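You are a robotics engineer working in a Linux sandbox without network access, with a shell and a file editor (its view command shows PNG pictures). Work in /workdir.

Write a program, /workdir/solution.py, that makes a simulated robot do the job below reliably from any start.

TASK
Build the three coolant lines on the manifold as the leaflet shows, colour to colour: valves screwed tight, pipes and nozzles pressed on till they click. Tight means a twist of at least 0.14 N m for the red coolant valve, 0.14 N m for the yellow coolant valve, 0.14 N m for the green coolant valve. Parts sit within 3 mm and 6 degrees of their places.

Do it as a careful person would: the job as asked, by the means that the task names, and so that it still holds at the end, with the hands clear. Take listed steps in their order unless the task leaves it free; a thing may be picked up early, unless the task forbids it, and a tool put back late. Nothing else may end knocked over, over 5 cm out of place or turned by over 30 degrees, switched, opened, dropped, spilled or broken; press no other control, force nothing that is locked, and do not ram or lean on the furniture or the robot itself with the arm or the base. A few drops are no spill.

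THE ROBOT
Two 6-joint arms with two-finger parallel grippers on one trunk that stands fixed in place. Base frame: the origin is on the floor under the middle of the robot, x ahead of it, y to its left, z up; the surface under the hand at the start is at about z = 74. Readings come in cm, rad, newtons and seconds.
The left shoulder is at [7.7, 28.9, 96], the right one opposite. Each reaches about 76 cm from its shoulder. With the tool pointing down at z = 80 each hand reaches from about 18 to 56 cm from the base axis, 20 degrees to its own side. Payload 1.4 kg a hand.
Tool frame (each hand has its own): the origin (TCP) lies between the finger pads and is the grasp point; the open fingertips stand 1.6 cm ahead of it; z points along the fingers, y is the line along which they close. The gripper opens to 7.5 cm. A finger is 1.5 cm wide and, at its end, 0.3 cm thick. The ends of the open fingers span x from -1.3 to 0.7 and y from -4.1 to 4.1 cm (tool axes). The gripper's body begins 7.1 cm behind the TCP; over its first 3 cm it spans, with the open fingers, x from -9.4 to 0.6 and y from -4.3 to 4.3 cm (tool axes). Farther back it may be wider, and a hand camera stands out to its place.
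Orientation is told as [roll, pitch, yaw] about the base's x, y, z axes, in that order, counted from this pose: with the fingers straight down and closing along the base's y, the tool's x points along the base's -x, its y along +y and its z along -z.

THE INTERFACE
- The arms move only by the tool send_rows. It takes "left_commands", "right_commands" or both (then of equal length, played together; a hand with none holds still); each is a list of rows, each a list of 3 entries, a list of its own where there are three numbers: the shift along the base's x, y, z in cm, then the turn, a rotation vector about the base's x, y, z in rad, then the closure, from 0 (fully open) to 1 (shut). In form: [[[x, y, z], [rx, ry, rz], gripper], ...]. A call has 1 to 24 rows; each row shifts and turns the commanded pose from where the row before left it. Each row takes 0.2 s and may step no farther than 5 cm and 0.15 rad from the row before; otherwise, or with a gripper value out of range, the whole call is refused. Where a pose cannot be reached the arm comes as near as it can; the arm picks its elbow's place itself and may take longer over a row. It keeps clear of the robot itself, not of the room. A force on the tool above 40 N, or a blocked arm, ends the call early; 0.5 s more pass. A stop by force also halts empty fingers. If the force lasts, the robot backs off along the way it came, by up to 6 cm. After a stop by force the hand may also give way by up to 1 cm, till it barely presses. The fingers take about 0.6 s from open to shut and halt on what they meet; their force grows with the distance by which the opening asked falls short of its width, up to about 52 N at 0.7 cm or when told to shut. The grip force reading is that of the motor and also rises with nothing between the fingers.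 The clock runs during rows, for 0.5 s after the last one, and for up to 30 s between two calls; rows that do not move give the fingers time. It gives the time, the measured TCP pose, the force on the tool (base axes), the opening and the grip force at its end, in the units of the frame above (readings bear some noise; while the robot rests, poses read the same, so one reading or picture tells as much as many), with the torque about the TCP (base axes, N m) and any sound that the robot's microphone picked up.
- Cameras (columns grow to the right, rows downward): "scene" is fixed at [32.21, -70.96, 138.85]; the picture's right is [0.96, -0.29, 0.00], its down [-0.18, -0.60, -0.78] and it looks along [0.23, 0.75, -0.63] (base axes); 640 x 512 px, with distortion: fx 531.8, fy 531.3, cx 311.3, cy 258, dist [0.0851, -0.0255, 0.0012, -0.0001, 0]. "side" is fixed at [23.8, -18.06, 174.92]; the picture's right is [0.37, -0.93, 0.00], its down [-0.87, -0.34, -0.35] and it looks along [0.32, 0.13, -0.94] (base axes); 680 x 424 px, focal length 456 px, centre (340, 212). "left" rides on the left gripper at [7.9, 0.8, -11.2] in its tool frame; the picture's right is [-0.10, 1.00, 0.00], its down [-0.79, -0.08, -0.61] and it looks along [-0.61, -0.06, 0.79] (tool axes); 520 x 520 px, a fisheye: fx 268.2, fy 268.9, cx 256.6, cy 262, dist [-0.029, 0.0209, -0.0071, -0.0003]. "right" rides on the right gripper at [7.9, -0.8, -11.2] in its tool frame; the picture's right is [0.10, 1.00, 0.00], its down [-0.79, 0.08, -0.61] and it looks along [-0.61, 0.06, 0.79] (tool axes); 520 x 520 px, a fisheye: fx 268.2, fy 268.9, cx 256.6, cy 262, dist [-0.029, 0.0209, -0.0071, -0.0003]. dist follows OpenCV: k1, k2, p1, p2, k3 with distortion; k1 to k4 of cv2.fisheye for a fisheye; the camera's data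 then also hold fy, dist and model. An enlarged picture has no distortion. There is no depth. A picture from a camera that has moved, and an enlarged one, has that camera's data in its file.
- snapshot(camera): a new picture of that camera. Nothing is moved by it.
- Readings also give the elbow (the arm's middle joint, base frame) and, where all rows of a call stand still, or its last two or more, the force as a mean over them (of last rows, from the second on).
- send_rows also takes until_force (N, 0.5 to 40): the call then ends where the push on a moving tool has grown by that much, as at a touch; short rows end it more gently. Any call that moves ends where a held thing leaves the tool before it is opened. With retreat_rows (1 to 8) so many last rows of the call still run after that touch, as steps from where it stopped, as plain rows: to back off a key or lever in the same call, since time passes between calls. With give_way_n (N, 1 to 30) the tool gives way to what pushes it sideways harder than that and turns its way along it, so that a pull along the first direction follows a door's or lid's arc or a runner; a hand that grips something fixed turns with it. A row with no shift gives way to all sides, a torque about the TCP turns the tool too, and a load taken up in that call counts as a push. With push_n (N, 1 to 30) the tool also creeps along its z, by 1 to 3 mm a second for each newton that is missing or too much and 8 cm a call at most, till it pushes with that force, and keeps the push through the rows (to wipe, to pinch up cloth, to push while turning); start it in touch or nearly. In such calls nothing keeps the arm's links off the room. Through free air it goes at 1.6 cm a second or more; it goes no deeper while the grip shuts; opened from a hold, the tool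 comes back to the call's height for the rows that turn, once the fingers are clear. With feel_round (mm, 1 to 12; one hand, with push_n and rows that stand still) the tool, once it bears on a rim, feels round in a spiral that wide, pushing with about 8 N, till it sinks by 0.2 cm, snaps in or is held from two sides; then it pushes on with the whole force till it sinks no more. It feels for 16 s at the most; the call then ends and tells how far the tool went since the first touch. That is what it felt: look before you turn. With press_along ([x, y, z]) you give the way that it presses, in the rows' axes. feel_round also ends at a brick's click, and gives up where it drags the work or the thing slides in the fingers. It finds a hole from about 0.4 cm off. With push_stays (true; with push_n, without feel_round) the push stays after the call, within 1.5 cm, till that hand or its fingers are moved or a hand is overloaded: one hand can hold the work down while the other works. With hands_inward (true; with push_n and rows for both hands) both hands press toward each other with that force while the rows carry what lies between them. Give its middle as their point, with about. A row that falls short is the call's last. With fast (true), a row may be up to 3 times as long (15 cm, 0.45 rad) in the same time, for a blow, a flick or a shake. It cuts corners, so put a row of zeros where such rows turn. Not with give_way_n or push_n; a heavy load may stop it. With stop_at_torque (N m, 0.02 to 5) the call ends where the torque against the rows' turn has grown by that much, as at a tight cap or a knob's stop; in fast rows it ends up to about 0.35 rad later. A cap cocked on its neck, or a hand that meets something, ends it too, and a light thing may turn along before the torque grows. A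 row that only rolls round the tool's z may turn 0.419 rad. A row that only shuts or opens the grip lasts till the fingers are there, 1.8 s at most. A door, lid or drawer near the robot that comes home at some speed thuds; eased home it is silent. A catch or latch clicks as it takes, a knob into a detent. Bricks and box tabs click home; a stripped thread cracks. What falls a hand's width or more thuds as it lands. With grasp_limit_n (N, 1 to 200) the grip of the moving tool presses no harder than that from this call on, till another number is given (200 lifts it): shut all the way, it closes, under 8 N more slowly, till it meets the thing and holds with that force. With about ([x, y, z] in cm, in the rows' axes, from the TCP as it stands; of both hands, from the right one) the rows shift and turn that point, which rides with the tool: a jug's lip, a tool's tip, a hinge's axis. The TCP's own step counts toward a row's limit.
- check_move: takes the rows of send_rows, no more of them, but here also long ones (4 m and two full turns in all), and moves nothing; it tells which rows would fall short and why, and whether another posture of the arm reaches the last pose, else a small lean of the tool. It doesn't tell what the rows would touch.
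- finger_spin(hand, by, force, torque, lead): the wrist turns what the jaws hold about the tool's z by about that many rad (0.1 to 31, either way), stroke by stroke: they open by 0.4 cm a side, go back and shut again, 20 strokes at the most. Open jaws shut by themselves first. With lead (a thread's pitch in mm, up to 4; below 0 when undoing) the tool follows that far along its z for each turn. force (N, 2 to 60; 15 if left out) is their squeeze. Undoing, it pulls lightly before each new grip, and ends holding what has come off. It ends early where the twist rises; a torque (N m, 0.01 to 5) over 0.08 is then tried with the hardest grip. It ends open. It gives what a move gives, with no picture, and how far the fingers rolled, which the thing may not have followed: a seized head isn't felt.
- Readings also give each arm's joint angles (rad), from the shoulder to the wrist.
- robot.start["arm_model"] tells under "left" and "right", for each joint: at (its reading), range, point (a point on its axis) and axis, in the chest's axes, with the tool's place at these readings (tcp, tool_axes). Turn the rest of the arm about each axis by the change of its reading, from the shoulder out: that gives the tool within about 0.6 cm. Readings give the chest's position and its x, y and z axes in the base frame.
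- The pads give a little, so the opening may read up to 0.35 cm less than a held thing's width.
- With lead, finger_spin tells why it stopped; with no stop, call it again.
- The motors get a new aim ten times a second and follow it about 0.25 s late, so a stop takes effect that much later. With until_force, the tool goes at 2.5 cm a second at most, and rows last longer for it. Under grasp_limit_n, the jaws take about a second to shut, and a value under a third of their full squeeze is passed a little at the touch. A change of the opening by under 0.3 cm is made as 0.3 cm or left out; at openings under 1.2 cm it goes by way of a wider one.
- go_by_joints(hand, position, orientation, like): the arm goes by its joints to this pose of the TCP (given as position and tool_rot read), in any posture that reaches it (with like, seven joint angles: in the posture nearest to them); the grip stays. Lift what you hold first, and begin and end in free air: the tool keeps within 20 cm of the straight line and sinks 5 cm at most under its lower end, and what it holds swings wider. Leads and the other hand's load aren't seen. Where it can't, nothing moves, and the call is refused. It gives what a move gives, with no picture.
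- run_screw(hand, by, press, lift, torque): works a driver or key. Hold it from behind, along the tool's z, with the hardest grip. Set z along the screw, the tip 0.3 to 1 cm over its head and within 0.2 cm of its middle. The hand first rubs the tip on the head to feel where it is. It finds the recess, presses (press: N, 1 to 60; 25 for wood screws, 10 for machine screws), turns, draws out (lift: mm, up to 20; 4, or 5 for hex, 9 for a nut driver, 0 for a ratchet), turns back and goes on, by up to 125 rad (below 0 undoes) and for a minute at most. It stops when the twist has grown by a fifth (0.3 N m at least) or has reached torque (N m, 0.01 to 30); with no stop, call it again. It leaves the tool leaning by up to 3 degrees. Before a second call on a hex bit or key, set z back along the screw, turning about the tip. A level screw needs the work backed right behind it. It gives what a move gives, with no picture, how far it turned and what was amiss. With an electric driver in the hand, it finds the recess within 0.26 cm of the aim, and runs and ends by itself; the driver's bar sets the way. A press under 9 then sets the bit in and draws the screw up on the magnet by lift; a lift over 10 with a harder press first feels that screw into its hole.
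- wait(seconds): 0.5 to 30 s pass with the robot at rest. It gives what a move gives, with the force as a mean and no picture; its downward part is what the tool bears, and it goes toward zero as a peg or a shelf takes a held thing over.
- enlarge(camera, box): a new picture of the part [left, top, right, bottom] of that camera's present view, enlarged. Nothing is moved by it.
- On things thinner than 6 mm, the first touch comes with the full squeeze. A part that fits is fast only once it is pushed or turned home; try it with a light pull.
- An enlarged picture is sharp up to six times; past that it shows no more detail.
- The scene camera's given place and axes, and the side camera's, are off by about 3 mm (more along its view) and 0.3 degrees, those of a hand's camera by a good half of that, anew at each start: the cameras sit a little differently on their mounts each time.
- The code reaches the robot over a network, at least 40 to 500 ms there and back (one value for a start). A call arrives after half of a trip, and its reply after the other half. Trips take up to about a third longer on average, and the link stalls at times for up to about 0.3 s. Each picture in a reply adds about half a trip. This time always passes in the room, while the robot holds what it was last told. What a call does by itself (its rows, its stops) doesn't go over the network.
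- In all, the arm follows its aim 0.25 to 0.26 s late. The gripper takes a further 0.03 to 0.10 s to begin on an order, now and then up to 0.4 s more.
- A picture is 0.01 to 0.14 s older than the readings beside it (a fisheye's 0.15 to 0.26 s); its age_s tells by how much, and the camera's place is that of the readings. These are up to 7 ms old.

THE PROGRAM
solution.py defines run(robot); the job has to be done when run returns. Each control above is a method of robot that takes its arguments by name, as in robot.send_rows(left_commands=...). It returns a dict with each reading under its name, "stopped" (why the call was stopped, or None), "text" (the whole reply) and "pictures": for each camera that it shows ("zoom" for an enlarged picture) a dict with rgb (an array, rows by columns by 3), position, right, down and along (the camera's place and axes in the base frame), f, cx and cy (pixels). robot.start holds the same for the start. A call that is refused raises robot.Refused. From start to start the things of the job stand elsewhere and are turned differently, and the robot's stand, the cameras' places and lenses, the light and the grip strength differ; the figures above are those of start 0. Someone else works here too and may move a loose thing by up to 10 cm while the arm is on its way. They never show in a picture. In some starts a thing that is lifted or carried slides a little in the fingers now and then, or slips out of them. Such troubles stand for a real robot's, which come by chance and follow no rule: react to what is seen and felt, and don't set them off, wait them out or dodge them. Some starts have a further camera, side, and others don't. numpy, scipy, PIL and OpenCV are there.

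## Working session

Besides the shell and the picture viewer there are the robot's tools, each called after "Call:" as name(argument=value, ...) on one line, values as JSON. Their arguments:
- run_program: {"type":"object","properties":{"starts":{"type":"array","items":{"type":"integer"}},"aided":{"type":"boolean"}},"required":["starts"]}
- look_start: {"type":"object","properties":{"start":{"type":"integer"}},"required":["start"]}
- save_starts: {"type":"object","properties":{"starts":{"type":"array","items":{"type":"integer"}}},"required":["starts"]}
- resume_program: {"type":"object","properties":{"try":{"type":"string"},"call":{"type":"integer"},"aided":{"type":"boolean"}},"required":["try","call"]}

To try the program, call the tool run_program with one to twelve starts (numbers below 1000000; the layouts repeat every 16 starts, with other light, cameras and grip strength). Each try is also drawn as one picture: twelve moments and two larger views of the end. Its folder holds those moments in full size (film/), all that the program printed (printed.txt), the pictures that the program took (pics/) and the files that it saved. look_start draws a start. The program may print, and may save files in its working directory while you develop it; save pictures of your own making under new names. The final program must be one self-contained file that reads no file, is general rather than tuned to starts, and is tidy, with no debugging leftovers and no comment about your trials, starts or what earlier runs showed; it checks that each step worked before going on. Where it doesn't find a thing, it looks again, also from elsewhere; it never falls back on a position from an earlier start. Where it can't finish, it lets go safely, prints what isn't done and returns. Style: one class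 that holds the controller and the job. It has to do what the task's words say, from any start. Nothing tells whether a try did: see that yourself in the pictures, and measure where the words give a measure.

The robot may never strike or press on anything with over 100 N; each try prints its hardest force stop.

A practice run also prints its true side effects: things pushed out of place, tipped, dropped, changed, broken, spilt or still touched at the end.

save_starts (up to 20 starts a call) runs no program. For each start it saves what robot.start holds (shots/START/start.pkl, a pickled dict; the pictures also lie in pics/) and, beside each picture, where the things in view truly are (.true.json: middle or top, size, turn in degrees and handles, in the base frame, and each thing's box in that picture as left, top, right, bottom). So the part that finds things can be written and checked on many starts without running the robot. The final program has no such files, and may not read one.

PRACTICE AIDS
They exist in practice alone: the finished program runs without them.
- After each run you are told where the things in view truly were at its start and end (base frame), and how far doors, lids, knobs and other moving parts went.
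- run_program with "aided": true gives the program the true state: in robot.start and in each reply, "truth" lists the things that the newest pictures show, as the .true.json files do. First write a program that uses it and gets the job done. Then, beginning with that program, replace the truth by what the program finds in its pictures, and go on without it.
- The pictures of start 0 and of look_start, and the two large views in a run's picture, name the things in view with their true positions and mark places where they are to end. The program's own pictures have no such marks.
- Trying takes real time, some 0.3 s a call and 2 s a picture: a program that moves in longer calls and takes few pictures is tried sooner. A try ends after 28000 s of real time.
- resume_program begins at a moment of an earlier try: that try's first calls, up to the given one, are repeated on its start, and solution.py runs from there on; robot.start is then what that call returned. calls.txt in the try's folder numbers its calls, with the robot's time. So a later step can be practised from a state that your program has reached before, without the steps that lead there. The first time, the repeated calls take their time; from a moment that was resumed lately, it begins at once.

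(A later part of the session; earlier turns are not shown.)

```bash
cd /workdir/dev/src; cat d_arm.py e_grips.py b_models.py ../tail.py ../dbg.py ../x20.py
```

```text
# ---------------------------------------------------------------- the arms
# Joint angles are counted alike for both arms: azimuth, shoulder, elbow, wrist pitch, wrist yaw
# and roll. With no roll, the hand's camera is on the side that faces the shoulder.

LINKS = (2.0, 26.4, 25.26, 7.4)
STRAIGHT_ELBOW = 0.24
TOOL = np.array([4.4, 0, 16.64])
LOWEST = np.array([-2.5, -1.53, 0.42, -1.53, -1.45, -2.05])
HIGHEST = np.array([2.5, 2.05, 3.05, 1.53, 1.45, 2.05])
DEAD_BAND = np.array([0.26, 0.9, 0.55, 0.52, 0.48, 0.4]) * DEG
STIFFNESS = np.array([80, 80, 80, 10, 10, 10]) * 100.0
ROW_GRAIN = np.repeat([0.01, 0.01 * DEG], 3)
PLAY = np.array([0.16, 0.05, 0.05, 0.06, 0.1, 0.08]) * DEG
REACHES = np.array([20, 20, 15, 8, 8, 5])
FULL_OPENING = 7.5
ROBOT_BOXES = [((-40, -43, 72), (17, 43, 90)), ((-40, -14, 72), (12, 14, 160))]
LOCAL_ERROR = spread_of(0.06, 0.15 * DEG)


def chain(root, joints):
    """Points on the six joints' axes, those axes, and the tool's pose."""
    azimuth, shoulder, elbow, pitch, yaw, roll = np.moveaxis(joints, -1, 0)
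    base = root[:3, :3] @ spin(Z, azimuth)
    upper, fore, wrist = (base @ spin(Y, angle) for angle in (
        shoulder, shoulder + elbow - STRAIGHT_ELBOW, shoulder + elbow + pitch))
    tool = wrist @ spin(X, yaw) @ spin(Z, roll)
    ways = np.stack([base[..., 0], base[..., 0], upper[..., 2], fore[..., 2], wrist[..., 2], wrist[..., 2]], -2)
    points = root[:3, 3] + np.cumsum(ways * np.r_[0, LINKS, 0][:, None], -2)
    axes = np.stack([base[..., 2], base[..., 1], base[..., 1], base[..., 1], wrist[..., 0], tool[..., 2]], -2)
    return Record(points=points, axes=axes, tool=pose(tool, points[..., 5, :] + tool @ TOOL))


def solve_joints(root, tool):
    """The joint angles for a pose. Beyond reach, the elbow's angle runs on past straight."""
    local = inverse(root) @ tool
    wrist = carry(local, -TOOL)
    azimuth = np.arctan2(wrist[..., 1], wrist[..., 0])
    rest = spin(Z, -azimuth) @ local[..., :3, :3]
    pitch = wrapped(np.arctan2(rest[..., 0, 2], rest[..., 2, 2]) - 2.4) + 2.4
    out = length(wrist[..., :2]) - LINKS[0] - LINKS[3] * np.sin(pitch)
    up = wrist[..., 2] - LINKS[3] * np.cos(pitch)
    cosine = (out ** 2 + up ** 2 - LINKS[1] ** 2 - LINKS[2] ** 2) / (2 * LINKS[1] * LINKS[2])
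    bend = np.arccos(np.clip(cosine, -1, 1)) - np.maximum(cosine - 1, 0)
    shoulder = np.arctan2(out, up) - np.arctan2(LINKS[2] * np.sin(bend), LINKS[1] + LINKS[2] * np.cos(bend))
    elbow = bend + STRAIGHT_ELBOW
    return np.stack([azimuth, shoulder, elbow, pitch - shoulder - elbow, -np.arcsin(np.clip(rest[..., 1, 2], -1, 1)),
                     np.arctan2(rest[..., 1, 0], rest[..., 1, 1])], -1)


def leeway(joints):
    """How far the joints are from their nearest limit; below zero they are beyond it."""
    return np.minimum(joints - LOWEST, HIGHEST - joints).min(-1)


def jacobian(links):
    shifts = np.cross(links.axes, links.tool[..., None, :3, 3] - links.points)
    return np.swapaxes(np.concatenate([shifts, links.axes], -1), -1, -2)


def lead_for(links, force, point):
    """How far the soft joints' commands have to be ahead of them to exert this force at the point."""
    return np.sum(np.cross(point[..., None, :] - links.points, force) * links.axes, -1) / STIFFNESS


def error_modes(links):
    """The twists of the hand from each cause of error, at its usual size: offsets of the joints,
    their sag under the hand's weight, and misplaced mounts at the base and at the tool."""
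    joints, rotation = jacobian(links), links.tool[..., :3, :3]
    weight = carry(links.tool, [-4.4, 0, -12])[..., None, :] - links.points
    load = np.sum(np.cross(weight, -Z) * links.axes, -1)[..., None, :] / 30
    lever = np.swapaxes(np.cross(np.eye(3), links.tool[..., None, :3, 3] - links.points[..., :1, :]), -1, -2)
    none, same = np.zeros_like(rotation), np.zeros_like(rotation) + np.eye(3)
    base = np.block([[0.5 * same, 0.4 * DEG * lever], [none, 0.4 * DEG * same]])
    tool = np.block([[0.2 * rotation, none], [none, 0.3 * DEG * rotation]])
    sag = (joints * load)[..., 1:5] * np.array([0.7, 0.7, 2.5, 2.5]) * DEG
    return np.concatenate([joints * np.array([0.7, 1, 1, 2, 2, 2]) * DEG, sag, base, tool], -1)


def nearness(joints, others):
    return np.exp(-np.sum((joints[..., None, :] - others) ** 2, -1) / 0.4)


def new_errors():
    return Record(joints=np.zeros((0, 6)), modes=np.zeros((0, 22)), twists=np.zeros(0), noises=[],
                  inverse=np.zeros((0, 0)), weights=np.zeros(0))


def learn_error(errors, joints, links, twist, noise):
    """Adds a sighting to the Gaussian process that tells how the hand lies off its readings."""
    errors.joints, errors.modes = np.vstack([errors.joints, joints]), np.vstack([errors.modes, error_modes(links)])
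    errors.twists, errors.noises = np.r_[errors.twists, twist], errors.noises + [noise]
    local = np.kron(nearness(errors.joints, errors.joints), LOCAL_ERROR)
    errors.inverse = np.linalg.inv(errors.modes @ errors.modes.T + local + block_diag(*errors.noises))
    errors.weights = errors.inverse @ errors.twists


def hand_error(errors, joints, links):
    return (error_modes(links) @ (errors.modes.T @ errors.weights)
            + nearness(joints, errors.joints) @ errors.weights.reshape(-1, 6) @ LOCAL_ERROR)


def hand_spread(errors, joints, links):
    modes = error_modes(links)
    shared = modes @ errors.modes.T + np.kron(nearness(joints, errors.joints), LOCAL_ERROR)
    return modes @ modes.T + LOCAL_ERROR - shared @ errors.inverse @ shared.T


def hand_at(arm, joints):
    """Where the hand truly is at these joint angles."""
    links = chain(arm.root, joints)
    return moved(links.tool, hand_error(arm.errors, joints, links))


def joints_for(arm, hand):
    """The joint angles that truly bring the hand to this pose."""
    joints = solve_joints(arm.root, hand)
    for _ in range(3):
        joints = solve_joints(arm.root, moved(hand, -hand_error(arm.errors, joints, chain(arm.root, joints))))
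    return joints


def finger_balls():
    """Balls (x, y, z, radius) that fill the finger on the tool's +y side when it is shut."""
    balls = []
    for z in (1.45, 1.0, 0.5, 0, -0.7, -1.5, -2.4, -3.4, -4.4, -5.4, -6.3):
        radius = np.interp(z, (-6.2, -1.5, 1.45), (1.15, 0.45, 0.15))
        back = np.interp(z, (-6, -5.3, -4, -2, 0, 1.6), (-9.4, -8, -5.2, -3.2, -1.3, -0.2))
        count = 1 + int(np.ceil((0.7 - back - 2 * radius) / max(0.6, 1.8 * radius)))
        balls += [(x, radius, z, radius) for x in np.linspace(back + radius, 0.7 - radius, count)]
    return np.array(balls)


FINGER = finger_balls()
FINGERTIP = np.array([0.25, 0, 1.45])
PALM = np.array([(x, y, -8.3, 1.5) for x in (-8.2, -5.7, -3.1, -0.6) for y in (-3.2, -1.1, 1.1, 3.2)]
                + [(-4.4, 0, z, 3.5) for z in (-11.5, -14, -16.6, -19)]
                + [(x, 0, -12.5, 1.1) for x in (0, 1.7, 3.4, 5.1, 6.8)]
                + [(8.7, y, -12.2, 2.1) for y in (-0.6, 0.6)])
PALM_FACE = np.array(list(product(np.linspace(-9.4, 0.7, 5), np.linspace(-4.5, 4.5, 9), (-6.9, -9, -12))))
HAND_HULL = np.array([(-1, 0, -2, 5), (-4.4, 0, -8, 7), (-4.4, 0, -15, 5), (6, 0, -12.3, 5)])


def hand_balls(opening):
    finger = FINGER + np.multiply.outer(opening, [0, 0.5, 0, 0])[..., None, :]
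    return np.concatenate([finger, finger * [1, -1, 1, 1], np.broadcast_to(PALM, finger.shape[:-2] + PALM.shape)], -2)


def part_balls(part):
    balls = np.c_[np.outer(part.shape.heights, Z), part.shape.radii]
    lever = [(0, 1.7, z, 0.35) for z in (2.3, 3.0, 3.7)]
    return np.vstack([balls, lever]) if part.kind == 'valve' else balls


def carry_balls(frame, balls):
    points = carry(frame, balls[..., :3])
    return np.concatenate([points, np.broadcast_to(balls[..., 3:], points.shape[:-1] + (1,))], -1)


def part_balls_at(part):
    return carry_balls(part.frame, part_balls(part))


def link_balls(links):
    shoulder, elbow, wrist, swivel = (links.points[..., i, None, :] for i in (1, 2, 3, 4))
    points = np.concatenate([shoulder + (elbow - shoulder) * np.linspace(0.4, 1, 4)[:, None],
                             elbow + (wrist - elbow) * np.linspace(0.2, 1, 5)[:, None],
                             swivel - links.axes[..., 4, None, :] * np.array([[2], [5]])], -2)
    radii = np.r_[[4.5] * 3, 5.5, [4.5] * 4, 5, 4.2, 4.2]
    return np.concatenate([points, np.broadcast_to(radii[:, None], points.shape[:-1] + (1,))], -1)


def part_distance(part, points):
    local = carry(inverse(part.frame), points)
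    cells = np.stack([length(local[..., :2]), local[..., 2] + 4], -1) / MAP_STEP
    distance = sample(part.shape.map, cells)
    if part.kind == 'valve':
        distance = np.minimum(distance, box_distance(local, *LEVER))
        distance = np.minimum(distance, np.maximum(length(local[..., :2]) - 1.36, np.abs(local[..., 2] - 1.45) - 0.35))
    return distance


def leaflet_distance(frame, points):
    x, y, z = np.moveaxis(carry(inverse(frame), points), -1, 0)
    face = unit(LEAFLET[3] - LEAFLET[0])
    return np.max([z * face[0] - x * face[2], np.abs(y) - LEAFLET[1, 1], z - LEAFLET[2, 2],
                   x - LEAFLET_DEPTH], axis=0) - 0.5


def gap_to(balls, distance, low, high):
    """For each set of balls, its least gap to a thing that lies within the box, up to 3 cm."""
    near = np.ones(balls.shape[:-1], bool)
    for axis in range(3):
        near &= np.abs(balls[..., axis] - (low[axis] + high[axis]) / 2) < balls[..., 3] + 3 + (high[axis] - low[axis]) / 2
    gaps = np.full(near.shape, 3.0)
    if near.any():
        gaps[near] = np.minimum(distance(balls[near][:, :3]) - balls[near][:, 3], 3)
    return gaps.min(-1)


def gap_to_part(balls, part):
    ends = carry(part.frame, [Z * 0, Z * part.shape.length])
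    return gap_to(balls, partial(part_distance, part), ends.min(0) - 1.5, ends.max(0) + 1.5)


def gap_to_box(balls, low, high):
    return gap_to(balls, partial(box_distance, low=low, high=high), low, high)


def hidden_by(balls, eye, points):
    """Whether the balls lie in the way from the eye to each point."""
    ways, centres = unit(points - eye), balls[:, :3] - eye
    return (length(centres) ** 2 - (ways @ centres.T) ** 2 < balls[:, 3] ** 2).any(1)


def mask_balls(view, balls):
    """Marks as hidden what lies behind the balls."""
    ways = balls[:, :3] - view.frame[:3, 3]
    across = unit(np.cross(ways, view.frame[:3, 1]))
    rims = np.stack([across, np.cross(unit(ways), across), unit(ways)], 1)
    ahead = (unit(ways) @ view.frame[:3, 2] > 0.4) & (length(ways) > 1.5 * balls[:, 3])
    for ball, rim in zip(balls[ahead], rims[ahead]):
        fill(view.hidden, project(view, ball[:3] + circle(ball[3] + 0.25, 0, 12) @ rim))


# ---------------------------------------------------------------- grips
# A grip is the tool's pose in the part's frame. Across the part it has a station (the height on
# the part), a slant (from the foot's direction to the fingers') and a depth (of the part's axis
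# ahead of the TCP).

MOUNTING_GRIPS = {
    'valve': ((3.1, 3.5), (60, 52, 68, 75, 45)),
    'pipe': ((4.85, 2.85, 6.85), (70, 62, 78, 55, 86)),
    'nozzle': ((0.9,), (80, 72, 88, 64, 96)),
}
SLIDES = np.array([pose(spin(Y, angle * DEG), [x, 0, z]) for angle, x, z in
                   product(range(-45, 46, 15), np.arange(-1.5, 1.6, 0.5), np.arange(-1, 1.6, 0.5))])


def grip_across(station, slant, depth, roll):
    rotation = spin(Z, roll) @ spin(Y, np.pi - slant)
    return pose(rotation, np.multiply.outer(station, Z) - rotation[..., 2] * np.asarray(depth)[..., None])


def rolls_for(part, tilts):
    """Directions round the part to come from, with a cost: from above if it lies, any if it stands."""
    down = -part.frame[2, :3]
    if abs(down[2]) > 0.8:
        rolls = np.arange(0, 360, 15) * DEG
        costs = np.zeros(len(rolls))
    else:
        tilts = np.array(tilts) * DEG
        rolls, costs = np.arctan2(down[1], down[0]) + tilts, 3 * np.abs(tilts)
    if part.kind == 'valve':
        costs = costs + 3 * np.minimum(np.abs(np.sin(rolls)), 0.2 + 0.5 * np.abs(np.cos(rolls)))
    return list(zip(rolls, costs))


def width_in(part, grips, margin):
    """The part's reach to either side of the jaws' middle, where fingers that are larger by the
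    margin pass it."""
    x, y, z, radius = np.moveaxis(carry_balls(inverse(grips), part_balls(part)), -1, 0)
    reach = margin + 0.5 * radius
    passed = (x < 0.75 + reach) & (x > np.minimum(z, 1.6) * 0.9 - 1.5 - reach) & (z < 1.6 + reach)
    return np.array([np.max((y + radius) * passed, -1), np.max((radius - y) * passed, -1)])


def grips_from(part, choices):
    """Grips for rows of (station, slant, depth, roll, cost), each centred on the part's width."""
    station, slant, depth, roll, costs = np.transpose(choices)
    grips = grip_across(station, slant, depth, roll)
    least, (ahead, behind), most = (width_in(part, grips, margin) for margin in (-0.25, 0, 0.25))
    doubts = (most - least).sum(0)
    return Record(poses=shifted(grips, grips[:, :3, 1] * (ahead - behind)[:, None] / 2), widths=ahead + behind,
                  doubts=doubts, costs=costs + doubts)


def mounting_grips(part, mount_costs):
    """Grips that the part can be mounted with, given the cost of that by station and slant."""
    return grips_from(part, [(station, slant * DEG, depth, roll, cost + extra + 0.8 * depth)
                             for (station, slant), cost in mount_costs.items()
                             for roll, extra in rolls_for(part, (0, -12, 12, -24, 24))
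                             for depth in (0.2, 0.45, 0.7, 0.95)])


def moving_grips(part):
    """Any grips that the part can be moved with: across it or, if it is short, end to end."""
    top, half = part.shape.length, part.shape.length / 2
    stations = {'valve': (0.55, 1.5, 3.0, 3.6, top - 0.65), 'nozzle': (0.4, 0.8, half + 0.5, top - 0.5),
                'pipe': (0.7, 2.85, 4.85, top - 1.85, top - 0.65)}[part.kind]
    grips = grips_from(part, [(station, slant * DEG, depth, roll, extra + depth + abs(slant - 90) / 60
                               + 0.2 * abs(station - half))
                              for station in stations for slant in range(30, 151, 10) for depth in (0.3, 0.7, 1.05)
                              for roll, extra in rolls_for(part, (0, -12, 12, -24, 24, -36, 36))])
    both = [grips, Record(**{**vars(grips), 'poses': grips.poses @ pose(spin(Z, np.pi))})]
    if top < 6:
        rotations = np.array([spin(Z, roll) @ spin(Y, np.pi / 2) @ spin(Z, side * np.pi / 2)
                              for roll, _ in rolls_for(part, range(-60, 61, 10)) for side in (-1, 1)])
        both += [Record(poses=pose(rotations, half * Z - depth * rotations[..., 2]),
                        widths=np.full(len(rotations), top), doubts=np.zeros(len(rotations)),
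                        costs=np.full(len(rotations), 2.5 + depth))
                 for depth in (0.3, 0.7, 1.05)]
    return Record(**{key: np.concatenate([vars(each)[key] for each in both]) for key in vars(grips)})

# ---------------------------------------------------------------- the things, as measured

TABLE_HEIGHT = 74.0
TABLE = ((-36, -61, -5), (42.5, 61, 0))
PORT_HEIGHT = 4.2
PORTS = {'red': np.array([0, 7.5, PORT_HEIGHT]), 'yellow': np.array([0, 0, PORT_HEIGHT]),
         'green': np.array([0, -7.5, PORT_HEIGHT])}
BAR = ((-2, -11.25, 0), (2, 11.25, PORT_HEIGHT))
PLATE = ((-3.75, -13, 0), (3.75, 13, 0.7))
BARB = ((2, -4.5, 1.4), (5.2, -2.3, 3.5))
VALVE_RACK = ((-0.85, 16.55, 0), (5.85, 36.45, 1.7))
PIPE_RACK = ((-0.85, -36.45, 0), (5.85, -16.55, 0.7))
RACK_HOLES = [np.array([2.5, y, 1.7]) for y in (19.9, 26.5, 33.1)]
RACK_PEGS = [np.array([2.5, y, 0.7]) for y in (-19.9, -26.5, -33.1)]
FIXTURES = [BAR, PLATE, BARB, VALVE_RACK, PIPE_RACK]
LEAFLET = np.array([[0, -21, 0], [0, 21, 0], [13.5, 21, 26.5], [13.5, -21, 26.5]])
LEAFLET_DEPTH = 19.3
KINDS = ('valve', 'pipe', 'nozzle')
THREAD_LENGTH = 1.1
THREAD_LEFT = 0.4
SOCKET_DEPTH = 1.3
TWIST = 0.26
PUSHES = (18, 23, 28)
SWEEP_OPENING = 5.8
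MAP_STEP = 0.04
LEVER = ((-0.2, 1.52, 2.0), (0.2, 2.05, 3.95))


def part_shape(pieces, extras=(), height=1.2, slope=0.0):
    """A part made of convex turned pieces, each a paint and a list of (height, radius). It lies
    with its middle at this height and its axis at this slope. Its map gives the distance from it
    by height and radius."""
    solids = [(paint, np.vstack([circle(r, z) for z, r in outline])) for paint, outline in pieces]
    profile = np.array([point for _, outline in pieces for point in outline])
    z, r = np.mgrid[-4:profile[-1, 0] + 4:MAP_STEP, 0:6:MAP_STEP]
    inside = np.zeros(z.shape, bool)
    for _, outline in pieces:
        inside |= r <= np.interp(z, *np.transpose(outline), left=-1, right=-1)
    distances = (distance_transform_edt(~inside) - distance_transform_edt(inside)) * MAP_STEP
    heights = np.linspace(0.4, profile[-1, 0] - 0.4, int(profile[-1, 0] / 0.7))
    radii = np.interp(heights, z[:, 0], (inside * r).max(1))
    return Record(solids=solids + list(extras), length=profile[-1, 0], height=height, slope=slope,
                  map=distances, heights=heights, radii=radii)


def ball(top):
    return [(top - drop, np.sqrt(0.82 ** 2 - (drop - 0.65) ** 2))
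            for drop in (1.3, 1.1, 0.85, 0.65, 0.45, 0.2, 0)]


def valve_shape():
    pieces = [('own', [(0, 0.55), (0.1, 0.62), (1.1, 0.62)]),
              ('own', [(1.1, 1.18), (4.1, 1.18), (4.25, 1.06)]), ('own', ball(5.6))]
    hexagon = np.vstack([circle(1.385, z, 6) for z in (1.1, 1.8)])
    stem = circle(0.45, 0, 12)[:, [0, 2, 1]] + [0, 0, 2.95]
    return part_shape(pieces, [('own', hexagon), ('black', corners(*LEVER)),
                               ('black', np.vstack([stem + Y, stem + 1.5 * Y]))])


def pipe_shape(beads):
    pieces = [('own', [(0, 1.2), (1.4, 1.2)]), ('grey', [(1.4, 1.2), (2.35, 0.72)])]
    for z in 2.0 * np.arange(1, beads + 1):
        pieces.append(('grey', [(z + 0.35, 1.19), (z + 1.35, 1.19), (z + 2.35, 0.68)]))
    z = 2.0 * beads + 2
    return part_shape(pieces + [('grey', [(z + 0.35, 1.19), (z + 1.35, 1.19)]), ('grey', ball(z + 2.7))])


def nozzle_shape(waist, tip, height, slope):
    return part_shape([('own', [(0, 1.2), (1.43, 1.2), waist]), ('own', [waist] + tip)], (), height, slope)


# In the order of mounting: the lowest first, so that none stands in the hand's way to the next.
SHAPES = {
    ('red', 'valve'): valve_shape(),
    ('green', 'valve'): valve_shape(),
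    ('yellow', 'valve'): valve_shape(),
    ('red', 'pipe'): pipe_shape(2),
    ('green', 'pipe'): pipe_shape(3),
    ('yellow', 'pipe'): pipe_shape(4),
    ('red', 'nozzle'): nozzle_shape((2.7, 0.55), [(5.0, 0.28)], 0.9, -14 * DEG),
    ('green', 'nozzle'): nozzle_shape((2.1, 0.86), [(3.45, 1.5), (3.8, 1.5)], 1.4, 5 * DEG),
    ('yellow', 'nozzle'): nozzle_shape((2.25, 0.9), [(3.4, 0.75)], 1.1, -12 * DEG),
}


def fixture_edges():
    """Points on the edges of the manifold and the racks, with what lies on their inner side."""
    edges = []

    def add(points, inward, face, tone, rim=False):
        for point, way in zip(points, np.broadcast_to(inward, points.shape)):
            edges.append((point, way, face, tone, rim))

    def rectangle(middle, u, v, tone, step, rim):
        for along, out in ((u, v), (u, -v), (v, u), (v, -u)):
            spots = np.linspace(-0.85, 0.85, max(2, round(2 * length(along) / step)))
            add(middle + out + np.outer(spots, along), -unit(out), unit(np.cross(u, v)), tone, rim)

    for colour, port in PORTS.items():
        add(port + circle(1.28, 0, 24), circle(1, 0, 24), Z, colour)
        add(port + circle(1.78, 0, 24), -circle(1, 0, 24), Z, colour)
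        rectangle(np.array([-2, port[1], 3.17]), 0.5 * Z, 1.4 * Y, colour, 0.5, False)
    for (low, high), tone in ((PLATE, 'blue'), (BAR, 'blue'), (VALVE_RACK, 'white'), (PIPE_RACK, 'white')):
        half = np.subtract(high, low) / 2
        rectangle(np.array(high) - half * [1, 1, 0], half[0] * X, half[1] * Y, tone, 1.2, True)
    for hole in RACK_HOLES:
        add(hole + circle(0.72, 0, 12), -circle(1, 0, 12), Z, 'grey')
    points, inward, faces, tones, rims = map(np.array, zip(*edges))
    return Record(points=points, inward=inward, faces=faces, tones=tones, rims=rims, holder=None)


FIXED = fixture_edges()



def run(robot):
    CoolantLines(robot).build()
import pickle, time, traceback, os
np.set_printoptions(precision=2, suppress=True, linewidth=200)
LOG = open('log.txt', 'w')
NOW = [0]
MAX_TROUBLES = [99]
def log(*a):
    print('%6.1f' % NOW[0], *a, file=LOG, flush=True)
SHOT = [0]
def shot(view, job, tag, bodies=None):
    im = np.ascontiguousarray(np.uint8(view.image[:, :, ::-1]))
    edge = cv2.dilate(view.hidden, np.ones((3, 3))) > view.hidden
    im[edge] = (255, 0, 255)
    parts = job.known_parts()
    for P, _, _ in outlines_in(view, [FIXED] + parts, parts):
        if len(P):
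            for u in project(view, P): cv2.circle(im, tuple(int(x) for x in np.rint(u)), 0, (255, 255, 0), -1)
    SHOT[0] += 1
    cv2.imwrite('v%04d_%03d_%s_%s.jpg' % (NOW[0], SHOT[0], view.camera, tag), im, [1, 88])
def tw(t): return np.r_[t[:3], t[3:] / DEG]
def pp(part):
    if part.frame is None: return '%s %s ?' % (part.colour, part.kind)
    u = part.frame[:3, 2]
    return '%s %s %s head %.0f slope %.0f sc %.2f' % (part.colour, part.kind, middle(part), np.arctan2(u[1], u[0]) / DEG, np.arcsin(np.clip(u[2], -1, 1)) / DEG, part.score)
class Spy:
    def __init__(s, robot): s.r = robot; s.start = robot.start; s.Refused = robot.Refused; s.n = 0
    def __getattr__(s, k):
        f = getattr(s.r, k)
        def g(**kw):
            r = f(**kw); s.n += 1
            NOW[0] = r.get('time_s', NOW[0])
            extra = [l for l in r['text'].split('\n') if l and not l.startswith(('left_', 'right_', 'time_s', 'chest', 'right joints', 'left joints', 'stops so far'))]
            if k not in ('snapshot', 'enlarge') and (r.get('stopped') or extra): log('  call', s.n, k, 'STOP' if r.get('stopped') else '', r.get('stopped') or '', extra)
            return r
        return g
class Dbg(CoolantLines):
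    def measure(self, arm, views, *a, **k):
        before = arm.hand; r = super().measure(arm, views, *a, **k)
        log('measure', arm.name, [v.camera for v in views], r[0], 'fix', FIXED.found, round(FIXED.share, 2), 'own %.2f' % views[0].share, 'hand', tw(twist_between(before, r[1])), [(b.colour, b.kind, b.found, round(b.share, 2)) for b in (a[0] if a else k.get('bodies', ()))])
        for v in views: shot(v, self, 'm')
        return r
    def recognise(self, views, point, wanted):
        colour = wanted[0].colour; t = time.process_time(); old = [p.frame for p in self.parts]; r = super().recognise(views, point, wanted)
        log('recognise', [v.camera for v in views], colour, [p.kind for p in wanted], point, [pp(p) for p, o in zip(self.parts, old) if p.frame is not o], '%.1fs' % (time.process_time() - t))
        for view in views: shot(view, self, colour)
        return r
    def search_upright(self, *a):
        old = [p.frame for p in self.parts]; super().search_upright(*a)
        new = [pp(p) for p, o in zip(self.parts, old) if p.frame is not o]
        if new: log('upright', new)
    def pick(self, part, plan):
        log('PICK', pp(part), pl(plan, part)); r = super().pick(part, plan); log('picked', r.opening); return r
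    def plan_pick(self, arm, part, grips, near=None):
        r = super().plan_pick(arm, part, grips, near)
        if near is not None: log('replan', pl(r, part))
        return r
    def put_down(self, arm):
        part = arm.held; super().put_down(arm); log('PUT', pp(part))
    def rake(self, part):
        log('RAKE', pp(part)); super().rake(part); log('raked', pp(part))
    def plan_rake(self, a, p):
        q = super().plan_rake(a, p)
        if q: log('rake plan', a.name, 'cost %.1f stroke %.2f' % (q.cost, q.stroke), 'way', q.way[:2], 'tip', carry(q.hand, FINGERTIP) - middle(p) * [1, 1, 0], 'lean %.0f' % (np.arccos(-q.hand[2, 2]) / DEG), np.rint(joints_for(a, q.hand) / DEG))
        return q
    def insert(self, arm, seat, *a):
        part = arm.held; log('INSERT', part.colour, part.kind, arm.name, 'lever %.0f' % (np.arctan2(seat[1, 1], seat[0, 1]) / DEG), np.rint(joints_for(arm, seat @ inverse(arm.grip)) / DEG))
        self.seat_now = seat; super().insert(arm, seat, *a); log('inserted', (part.frame - seat)[:3, 3], arm.load)
    def glide(self, arm, goal, step=1.5, **k):
        r = super().glide(arm, goal, step, **k)
        if step == 0.3 and arm.held: log('down', (arm.held.frame - self.seat_now)[:3, 3], arm.load[:3])
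        return r
    def push(self, arm, force):
        super().push(arm, force); log('push', force, self.clicked, arm.held.frame[:3, 3] - self.seat(arm.held))
    def look_at_valve(self, arm, valve):
        before = valve.frame; super().look_at_valve(arm, valve)
        log('valve', valve.colour, 'up %.2f' % (valve.frame[2, 3] - self.seat(valve)[2]), 'lever %.0f' % (np.arctan2(valve.frame[1, 1], valve.frame[0, 1]) / DEG), 'off %.0f' % (twist_between(before, valve.frame)[5] / DEG), 'share %.2f' % valve.share)
    def withstands_twist(self, arm, valve):
        r = super().withstands_twist(arm, valve); log('twist', r, arm.opening); return r
    def attempt(self, step, part):
        self.steps = getattr(self, 'steps', 0) + 1
        if step.__name__ == 'mount' or not hasattr(self, 'saved_at') or self.robot.n > self.saved_at + 12: self.save('%02d' % self.steps); self.saved_at = self.robot.n
        log('STEP', self.steps, step.__name__, pp(part), 'cpu %.0f' % time.process_time())
        def logged(part):
            try: step(part)
            except Exception as e:
                log('TROUBLE', part.colour, part.kind, repr(e) if isinstance(e, RuntimeError) else traceback.format_exc()); raise
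        super().attempt(logged, part)
        if sum(p.misses for p in self.parts) >= MAX_TROUBLES[0]: raise RuntimeError('too many troubles')
    def check_place(self, arm, part):
        r = super().check_place(arm, part); log('check_place', r, pp(part)); return r
    def settle(self, arm, goal, *a, **k):
        n = self.robot.n
        try: super().settle(arm, goal, *a, **k)
        finally: log('settle', self.robot.n - n, tw(twist_between(arm.hand, goal)))
    def set_jaws(self, arm, opening):
        super().set_jaws(arm, opening)
        if opening == 0: log('shut', arm.opening)
    def measure_grip(self, arm, *a, **k):
        r = super().measure_grip(arm, *a, **k); g = arm.grip
        log('grip', 'open', arm.opening, 'foot', g[:3, 3], 'slant %.1f skew %.1f' % (np.arctan2(-g[0, 2], -g[2, 2]) / DEG, np.arcsin(g[1, 2]) / DEG), 'foot at', arm.held.frame[:3, 3], 'tilt', arm.held.frame[:2, 2] / DEG); return r
    def route(self, arm, goal):
        t = time.process_time(); r = super().route(arm, goal)
        if r is None or time.process_time() - t > 1: log('route', arm.name, r is not None and len(r), '%.1fs' % (time.process_time() - t), self.arm_room(arm, np.array([arm.joints, goal])))
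        return r
    def save(self, tag):
        d = {k: v for k, v in vars(self).items() if k != 'robot'}
        d['lenses'] = {k: Record(**{**vars(v), 'image': None}) for k, v in self.lenses.items()}
        d['parts'] = self.parts; shapes = [p.shape for p in self.parts]
        for p in self.parts: p.shape = None
        pickle.dump(d, open('state_%s.pkl' % tag, 'wb')); log('SAVED', tag, 'at call', self.robot.n)
        for p, s in zip(self.parts, shapes): p.shape = s
    @classmethod
    def load(cls, robot, path):
        self = cls.__new__(cls); vars(self).update(pickle.load(open(path, 'rb'))); self.robot = robot
        for p in self.parts: p.shape = SHAPES[p.colour, p.kind]; p.tried_by = getattr(p, 'tried_by', None)
        for a in self.arms.values(): a.adrift = True
        self.moving = True
        return self
def guarded(f):
    def run(robot):
        try: f(Spy(robot))
        except Exception: log(traceback.format_exc()); print(traceback.format_exc()[-150:])
    return run
def pl(plan, part):
    if not plan: return None
    g = inverse(plan.hand) @ part.frame
    return '%s cost %.1f open %.1f w %.1f foot %s slant %.0f lean %.0f q %s' % (plan.arm.name, plan.cost, plan.opening, plan.width, g[:3, 3], np.arctan2(-g[0, 2], -g[2, 2]) / DEG, np.arccos(-plan.hand[2, 2]) / DEG, np.rint(joints_for(plan.arm, plan.hand) / DEG))
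@guarded
def run(robot):
    MAX_TROUBLES[0] = 22
    job = Dbg(robot); job.build(); log('END cpu', time.process_time())
```

```bash
cd /workdir; grep -n -E "STEP|RAKE|rake|TROUBLE|SAVED|PICK|replan|PUT|check_place" runs/043_start179/log.txt | cut -c1-230 | head -90
```

```text
16:  92.6 SAVED 01 at call 55
17:  92.6 STEP 1 handy_pick red pipe [-10.48 -33.11   1.26] head -67 slope -0 sc 0.79 cpu 34
18:  92.6 STEP 2 handy_pick yellow pipe [  2.5  -19.89   7.15] head 180 slope 90 sc 0.80 cpu 37
19:  92.6 STEP 3 handy_pick green pipe [  2.5  -26.51   6.17] head 138 slope 90 sc 0.77 cpu 39
20:  92.6 STEP 4 handy_pick green nozzle [10.23 -7.78  1.34] head 137 slope 4 sc 0.88 cpu 41
21:  92.6 PICK green nozzle [10.23 -7.78  1.34] head 137 slope 4 sc 0.88 right cost 1.2 open 4.7 w 2.9 foot [-2.36  0.    1.12] slant -80 lean 6 q [-36.  37. 108.  34.   5.  52.]
23: 113.5 check_place [ 0.1  -0.03 -0.04] green nozzle [10.33 -7.81  1.3 ] head 137 slope 4 sc 0.89
24: 113.5 replan right cost 1.2 open 4.7 w 2.9 foot [-2.36 -0.    1.12] slant -80 lean 6 q [-36.  37. 107.  35.   5.  51.]
26: 118.5 check_place [-0.01 -0.01  0.01] green nozzle [10.32 -7.81  1.32] head 137 slope 5 sc 0.88
27: 118.5 replan right cost 1.2 open 4.7 w 2.9 foot [-2.36 -0.    1.12] slant -80 lean 5 q [-36.  37. 107.  35.   5.  51.]
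33: 146.4 PUT green nozzle [-21.05  14.71   1.39] head -15 slope 5 sc 0.88
34: 147.6 SAVED 05 at call 99
35: 147.6 STEP 5 handy_pick red valve [ 0.83 14.67  1.29] head 175 slope 0 sc 0.79 cpu 50
36: 147.6 PICK red valve [ 0.83 14.67  1.29] head 175 slope 0 sc 0.79 right cost 3.5 open 7.4 w 5.6 foot [ 0.  -2.8  0.7] slant 136 lean 0 q [  7.  49.  87.  47.  -0. -34.]
38: 160.5 check_place [-0.05 -0.02  0.01] red valve [ 0.78 14.65  1.3 ] head 177 slope 1 sc 0.73
39: 160.5 replan right cost 3.5 open 7.4 w 5.6 foot [ 0.  -2.8  0.7] slant 135 lean 1 q [  7.  49.  87.  48.  -1. -36.]
41: 165.7 check_place [ 0.03  0.04 -0.02] red valve [ 0.8  14.69  1.28] head 177 slope 2 sc 0.70
42: 165.7 replan right cost 3.5 open 7.4 w 5.6 foot [ 0.  -2.8  0.7] slant 135 lean 2 q [  7.  49.  86.  48.  -1. -36.]
48: 191.8 PUT red valve [-26.99  29.96   2.41] head -90 slope 0 sc 0.70
49: 192.9 SAVED 06 at call 137
50: 192.9 STEP 6 handy_pick yellow nozzle [-14.16  26.6    1.21] head -170 slope -12 sc 0.87 cpu 60
51: 192.9 PICK yellow nozzle [-14.16  26.6    1.21] head -170 slope -12 sc 0.87 right cost 1.1 open 4.2 w 2.4 foot [-0.8  0.   0.7] slant -90 lean 12 q [29. 48. 86. 43. 10. 62.]
53: 208.5 check_place [ 0.03  0.05 -0.2 ] yellow nozzle [-14.14  26.65   1.01] head -170 slope -9 sc 0.94
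54: 208.5 replan right cost 1.5 open 4.2 w 2.4 foot [-0.4 -0.   0.7] slant -90 lean 9 q [27. 49. 84. 44.  8. 61.]
56: 213.4 check_place [0.06 0.07 0.05] yellow nozzle [-14.08  26.71   1.06] head -170 slope -10 sc 0.94
57: 213.4 replan right cost 1.3 open 4.2 w 2.4 foot [-0.4 -0.   0.7] slant -90 lean 10 q [28. 49. 85. 44.  9. 62.]
63: 235.4 PUT yellow nozzle [-17.98  23.88   1.18] head -105 slope -12 sc 0.94
64: 236.8 SAVED 07 at call 174
65: 236.8 STEP 7 handy_pick red nozzle [-18.02  38.61   0.98] head -140 slope -14 sc 0.90 cpu 69
66: 236.8 PICK red nozzle [-18.02  38.61   0.98] head -140 slope -14 sc 0.90 left cost 1.3 open 4.2 w 2.4 foot [-0.8  0.   0.7] slant -90 lean 14 q [-32.  63.  56.  45.  -5. -28.]
68: 253.6 check_place [ 0.01  0.09 -0.15] red nozzle [-18.01  38.69   0.83] head -140 slope -14 sc 0.94
69: 253.6 replan left cost 1.5 open 4.2 w 2.4 foot [-0.8 -0.   0.7] slant -90 lean 14 q [-32.  63.  57.  45.  -5. -27.]
71: 258.4 check_place [0.05 0.02 0.  ] red nozzle [-17.96  38.71   0.84] head -140 slope -15 sc 0.94
72: 258.4 replan left cost 1.4 open 4.2 w 2.4 foot [-0.8  0.   0.7] slant -90 lean 15 q [-32.  63.  58.  45.  -5. -27.]
78: 281.9 PUT red nozzle [-30.04  42.08   1.3 ] head -60 slope -14 sc 0.94
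79: 283.0 SAVED 08 at call 213
80: 283.0 STEP 8 handy_pick yellow valve [ 7.45 27.03  1.3 ] head -85 slope 1 sc 0.82 cpu 77
81: 283.0 PICK yellow valve [ 7.45 27.03  1.3 ] head -85 slope 1 sc 0.82 right cost 4.9 open 7.4 w 5.6 foot [0.  2.8 0.7] slant 134 lean 20 q [ 9. 66. 53. 51. 15. 47.]
83: 300.0 check_place [-0.02  0.02  0.04] yellow valve [ 7.43 27.05  1.34] head -84 slope -1 sc 0.78
84: 300.0 replan right cost 5.2 open 7.4 w 5.6 foot [0.  2.8 0.7] slant 137 lean 20 q [ 9. 64. 56. 47. 14. 45.]
86: 304.8 check_place [ 0.02 -0.02 -0.08] yellow valve [ 7.46 27.03  1.27] head -84 slope -1 sc 0.78
87: 304.8 replan right cost 5.3 open 7.4 w 5.6 foot [0.  2.8 0.7] slant 138 lean 20 q [ 9. 64. 57. 47. 14. 45.]
93: 331.6 PUT yellow valve [-9.06 20.86  1.32] head -15 slope -0 sc 0.78
94: 332.8 SAVED 09 at call 254
95: 332.8 STEP 9 handy_pick green valve [28.26 28.21  1.76] head -131 slope 5 sc 0.92 cpu 85
96: 332.8 RAKE green valve [28.26 28.21  1.76] head -131 slope 5 sc 0.92
97: 332.8 rake plan right cost -4.8 stroke 1.69 way [-0.26 -0.97] tip [-0.81  1.31  2.43] lean 68 [  7.  89.  31.   2.  42. -33.]
100: 346.2 check_place [-0.02 -0.05 -0.83] green valve [28.24 28.16  0.93] head -130 slope 1 sc 0.84
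104: 360.4 check_place [ 0.33  0.84 -0.01] green valve [28.3  28.01  0.92] head -128 slope 0 sc 0.79
105: 360.4 raked green valve [28.3  28.01  0.92] head -128 slope 0 sc 0.79
106: 360.4 RAKE green valve [28.3  28.01  0.92] head -128 slope 0 sc 0.79
107: 360.4 rake plan right cost 1.5 stroke 1.25 way [-0.97  0.26] tip [ 0.34 -1.73  1.69] lean 55 [  1.  82.  35.  16.  30. -14.]
110: 374.9 check_place [-0.24 -0.2   0.24] green valve [28.07 27.82  1.15] head -129 slope 1 sc 0.75
114: 389.0 check_place [ 0.35 -0.27  0.14] green valve [27.7  27.74  1.29] head -159 slope -3 sc 0.67
115: 389.0 raked green valve [27.7  27.74  1.29] head -159 slope -3 sc 0.67
116: 389.0 PICK green valve [27.7  27.74  1.29] head -159 slope -3 sc 0.67 right cost 6.5 open 4.1 w 2.3 foot [-2.31  0.    3.81] slant -40 lean 54 q [ 1. 78. 42. 13. 27.  7.]
118: 402.1 check_place [ 0.33  0.18 -0.13] green valve [28.02 27.92  1.16] head -160 slope -3 sc 0.75
119: 402.1 replan None
120: 402.1 TROUBLE green valve RuntimeError('it can not be gripped as it lies')
121: 411.8 SAVED 10 at call 312
122: 411.8 STEP 10 handy_pick green valve [28.02 27.92  1.16] head -160 slope -3 sc 0.75 cpu 107
123: 412.9 RAKE green valve [28.02 27.92  1.16] head -160 slope -3 sc 0.75
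124: 412.9 rake plan right cost -0.7 stroke 1.33 way [-0.26 -0.97] tip [-0.79  1.07  2.15] lean 69 [  8.  87.  42.  -9.  40. -66.]
127: 427.3 check_place [-0.02 -0.01 -0.1 ] green valve [28.01 27.91  1.07] head -160 slope -3 sc 0.78
131: 438.4 check_place [ 0.61  0.3  -0.17] green valve [28.41 27.44  0.9 ] head -128 slope 3 sc 0.77
132: 438.4 raked green valve [28.41 27.44  0.9 ] head -128 slope 3 sc 0.77
133: 438.4 RAKE green valve [28.41 27.44  0.9 ] head -128 slope 3 sc 0.77
134: 438.4 rake plan right cost -0.6 stroke 3.11 way [-0.71  0.71] tip [-0.41 -3.17  1.45] lean 66 [  4.  81.  51.  -8.  42. -47.]
137: 453.2 check_place [ 0.14 -0.1  -0.02] green valve [28.55 27.34  0.88] head -128 slope 3 sc 0.76
141: 468.6 check_place [ 1.46 -0.08  0.13] green valve [28.7  28.58  1.01] head -146 slope 1 sc 0.85
142: 468.6 raked green valve [28.7  28.58  1.01] head -146 slope 1 sc 0.85
143: 468.6 RAKE green valve [28.7  28.58  1.01] head -146 slope 1 sc 0.85
144: 468.6 TROUBLE green valve RuntimeError('no hand can get at it')
145: 487.1 SAVED 11 at call 361
146: 487.1 STEP 11 handy_pick green valve [28.7  28.58  1.01] head -146 slope 1 sc 0.85 cpu 131
147: 488.2 RAKE green valve [28.7  28.58  1.01] head -146 slope 1 sc 0.85
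148: 488.2 TROUBLE green valve RuntimeError('no hand can get at it')
149: 488.2 SAVED 12 at call 364
150: 488.2 STEP 12 mount red valve [-26.99  29.96   2.41] head -90 slope 0 sc 0.70 cpu 134
151: 488.2 PICK red valve [-26.99  29.96   2.41] head -90 slope 0 sc 0.70 left cost 0.6 open 5.0 w 3.2 foot [3.03 0.44 1.95] slant 60 lean 30 q [-61.  51.  93.  44. -28.  72.]
153: 501.8 check_place [ 0.29 -0.13 -0.67] red valve [-26.69  29.82   1.74] head -90 slope 1 sc 0.91
154: 501.8 replan left cost 0.7 open 5.0 w 3.2 foot [ 3.03 -0.44  1.95] slant 60 lean 29 q [-60.  54.  89.  44. -26.  72.]
156: 506.6 check_place [ 0.03  0.02 -0.02] red valve [-26.67  29.84   1.72] head -90 slope 1 sc 0.91
157: 506.6 replan left cost 0.6 open 5.0 w 3.2 foot [ 3.03 -0.44  1.95] slant 60 lean 29 q [-60.  54.  89.  44. -26.  72.]
204: 759.4 SAVED 13 at call 522
205: 759.4 STEP 13 mount green valve [28.7  28.58  1.01] head -146 slope 1 sc 0.85 cpu 145
206: 760.6 RAKE green valve [28.7  28.58  1.01] head -146 slope 1 sc 0.85
207: 760.6 TROUBLE green valve RuntimeError('no hand can get at it')
208: 771.2 SAVED 14 at call 527
209: 771.2 STEP 14 mount yellow valve [-9.06 20.86  1.32] head -15 slope -0 sc 0.78 cpu 148
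```

```bash
cd /workdir; ls runs | tail -40; cat dev/lib.py dev/t13.py; ls runs/043_start179 | head -30; ls shots
```

```text
030_start4
030_start7
030_start8
030_start9
031_start13
032_start7
033_start13
034_start13
035_start13
035_start2
035_start7
036_start7
037_start160
037_start161
037_start162
037_start163
037_start164
037_start167
037_start168
037_start169
037_start170
037_start172
038_start0
039_start0
040_start160
041_start167
042_start168
043_start165
043_start166
043_start171
043_start173
043_start174
043_start175
043_start177
043_start179
043_start183
043_start185
044_start183
045_start183
046_start183
import glob,pickle,json,sys,time,os
os.makedirs('/tmp/w',exist_ok=True); open('/tmp/w/all.py','w').write(''.join(open(f).read() for f in sorted(glob.glob('/workdir/dev/src/*.py')))); exec(compile(open('/tmp/w/all.py').read(),'/tmp/w/all.py','exec'))
os.makedirs('/tmp/w',exist_ok=True); _cwd=os.getcwd(); os.chdir('/tmp/w'); exec(compile(open('/workdir/dev/dbg.py').read(),'dbg','exec')); LOG=sys.stdout
def truth(s):
    T={}
    for f in glob.glob(f'/workdir/shots/{s%16}/pics/*.true.json'):
        for t in json.load(open(f))['things']:
            n=t['name'].split(); key=({'short':'red','long':'yellow','medium':'green'}.get(n[0],n[0]),n[-1]); T[key]=t
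    return T
def true_bench(s):
    t=truth(s)['yellow','pipe']; R=spin(Z,(t['yaw']+90)*DEG); return pose(R,np.r_[t['centre'][:2],74]-R@[2.5,-19.9,0])
def state(run,tag): return Dbg.load(None,glob.glob(f'/workdir/runs/{run}/state_{tag}.pkl')[0])
def picfile(run,name):
    d=json.load(open(f'/workdir/runs/{run}/pics/{name}.json')); d['rgb']=cv2.imread(f'/workdir/runs/{run}/pics/{name}.png')[:,:,::-1].copy(); return d
def fixed_view(job,run,name):
    d=picfile(run,name); cam=min(job.fixed_cameras,key=lambda c: length(carry(job.bench,job.lenses[c].frame[:3,3])-d['position']))
    return make_view(d,job.lenses[cam].frame,cam)
from lib import *
runs={s:f'023_start{s}' for s in range(8)}; runs.update({s:f'024_start{s}' for s in (3,4,8,9,10,11,12,13,14,15)})
def layout(s):
    job=state(runs[s],'survey'); T=truth(s); B=inverse(true_bench(s))
    for a in job.arms.values(): a.sag=np.zeros(6)
    job.foreseen=[]; job.parts.sort(key=lambda p:list(SHAPES).index((p.colour,p.kind)))
    for p in job.parts:
        p.in_port=p.handy=False; p.misses=0
        if p.frame is None:
            t=T[p.colour,p.kind]; p.frame=centred(p,lying(p,(t['yaw']+90)*DEG),carry(B,t['centre']))
    return job
if __name__=='__main__':
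  for s in map(int,sys.argv[1:]):
    job=layout(s)
    for p in job.parts:
        plan=job.plan_mounting_pick(p); mv=None
        if not plan or plan.cost>3: mv=job.plan_moving_pick(p)
        f=lambda q:q and '%s %.1f'%(q.arm.name[0],q.cost)
        if (not plan or plan.cost>3) and (not mv or mv.cost>3.2): print(s,pp(p)[:-8],'r=%.0f'%min(length((middle(p)-a.root[:3,3])[:2]) for a in job.arms.values()),'|',f(plan),'|',f(mv), 'XXXXXX' if not(plan or mv) else '')
calls.txt
film
film.png
log.txt
pics
printed.txt
solution.py
state_01.pkl
state_05.pkl
state_06.pkl
state_07.pkl
state_08.pkl
state_09.pkl
state_10.pkl
state_11.pkl
state_12.pkl
state_13.pkl
state_14.pkl
state_15.pkl
state_16.pkl
state_17.pkl
state_18.pkl
state_19.pkl
state_20.pkl
state_21.pkl
state_22.pkl
state_23.pkl
state_24.pkl
v0010_001_side_red.jpg
v0010_002_scene_red.jpg
0
1
10
11
12
13
14
15
2
3
4
5
6
7
8
9
```

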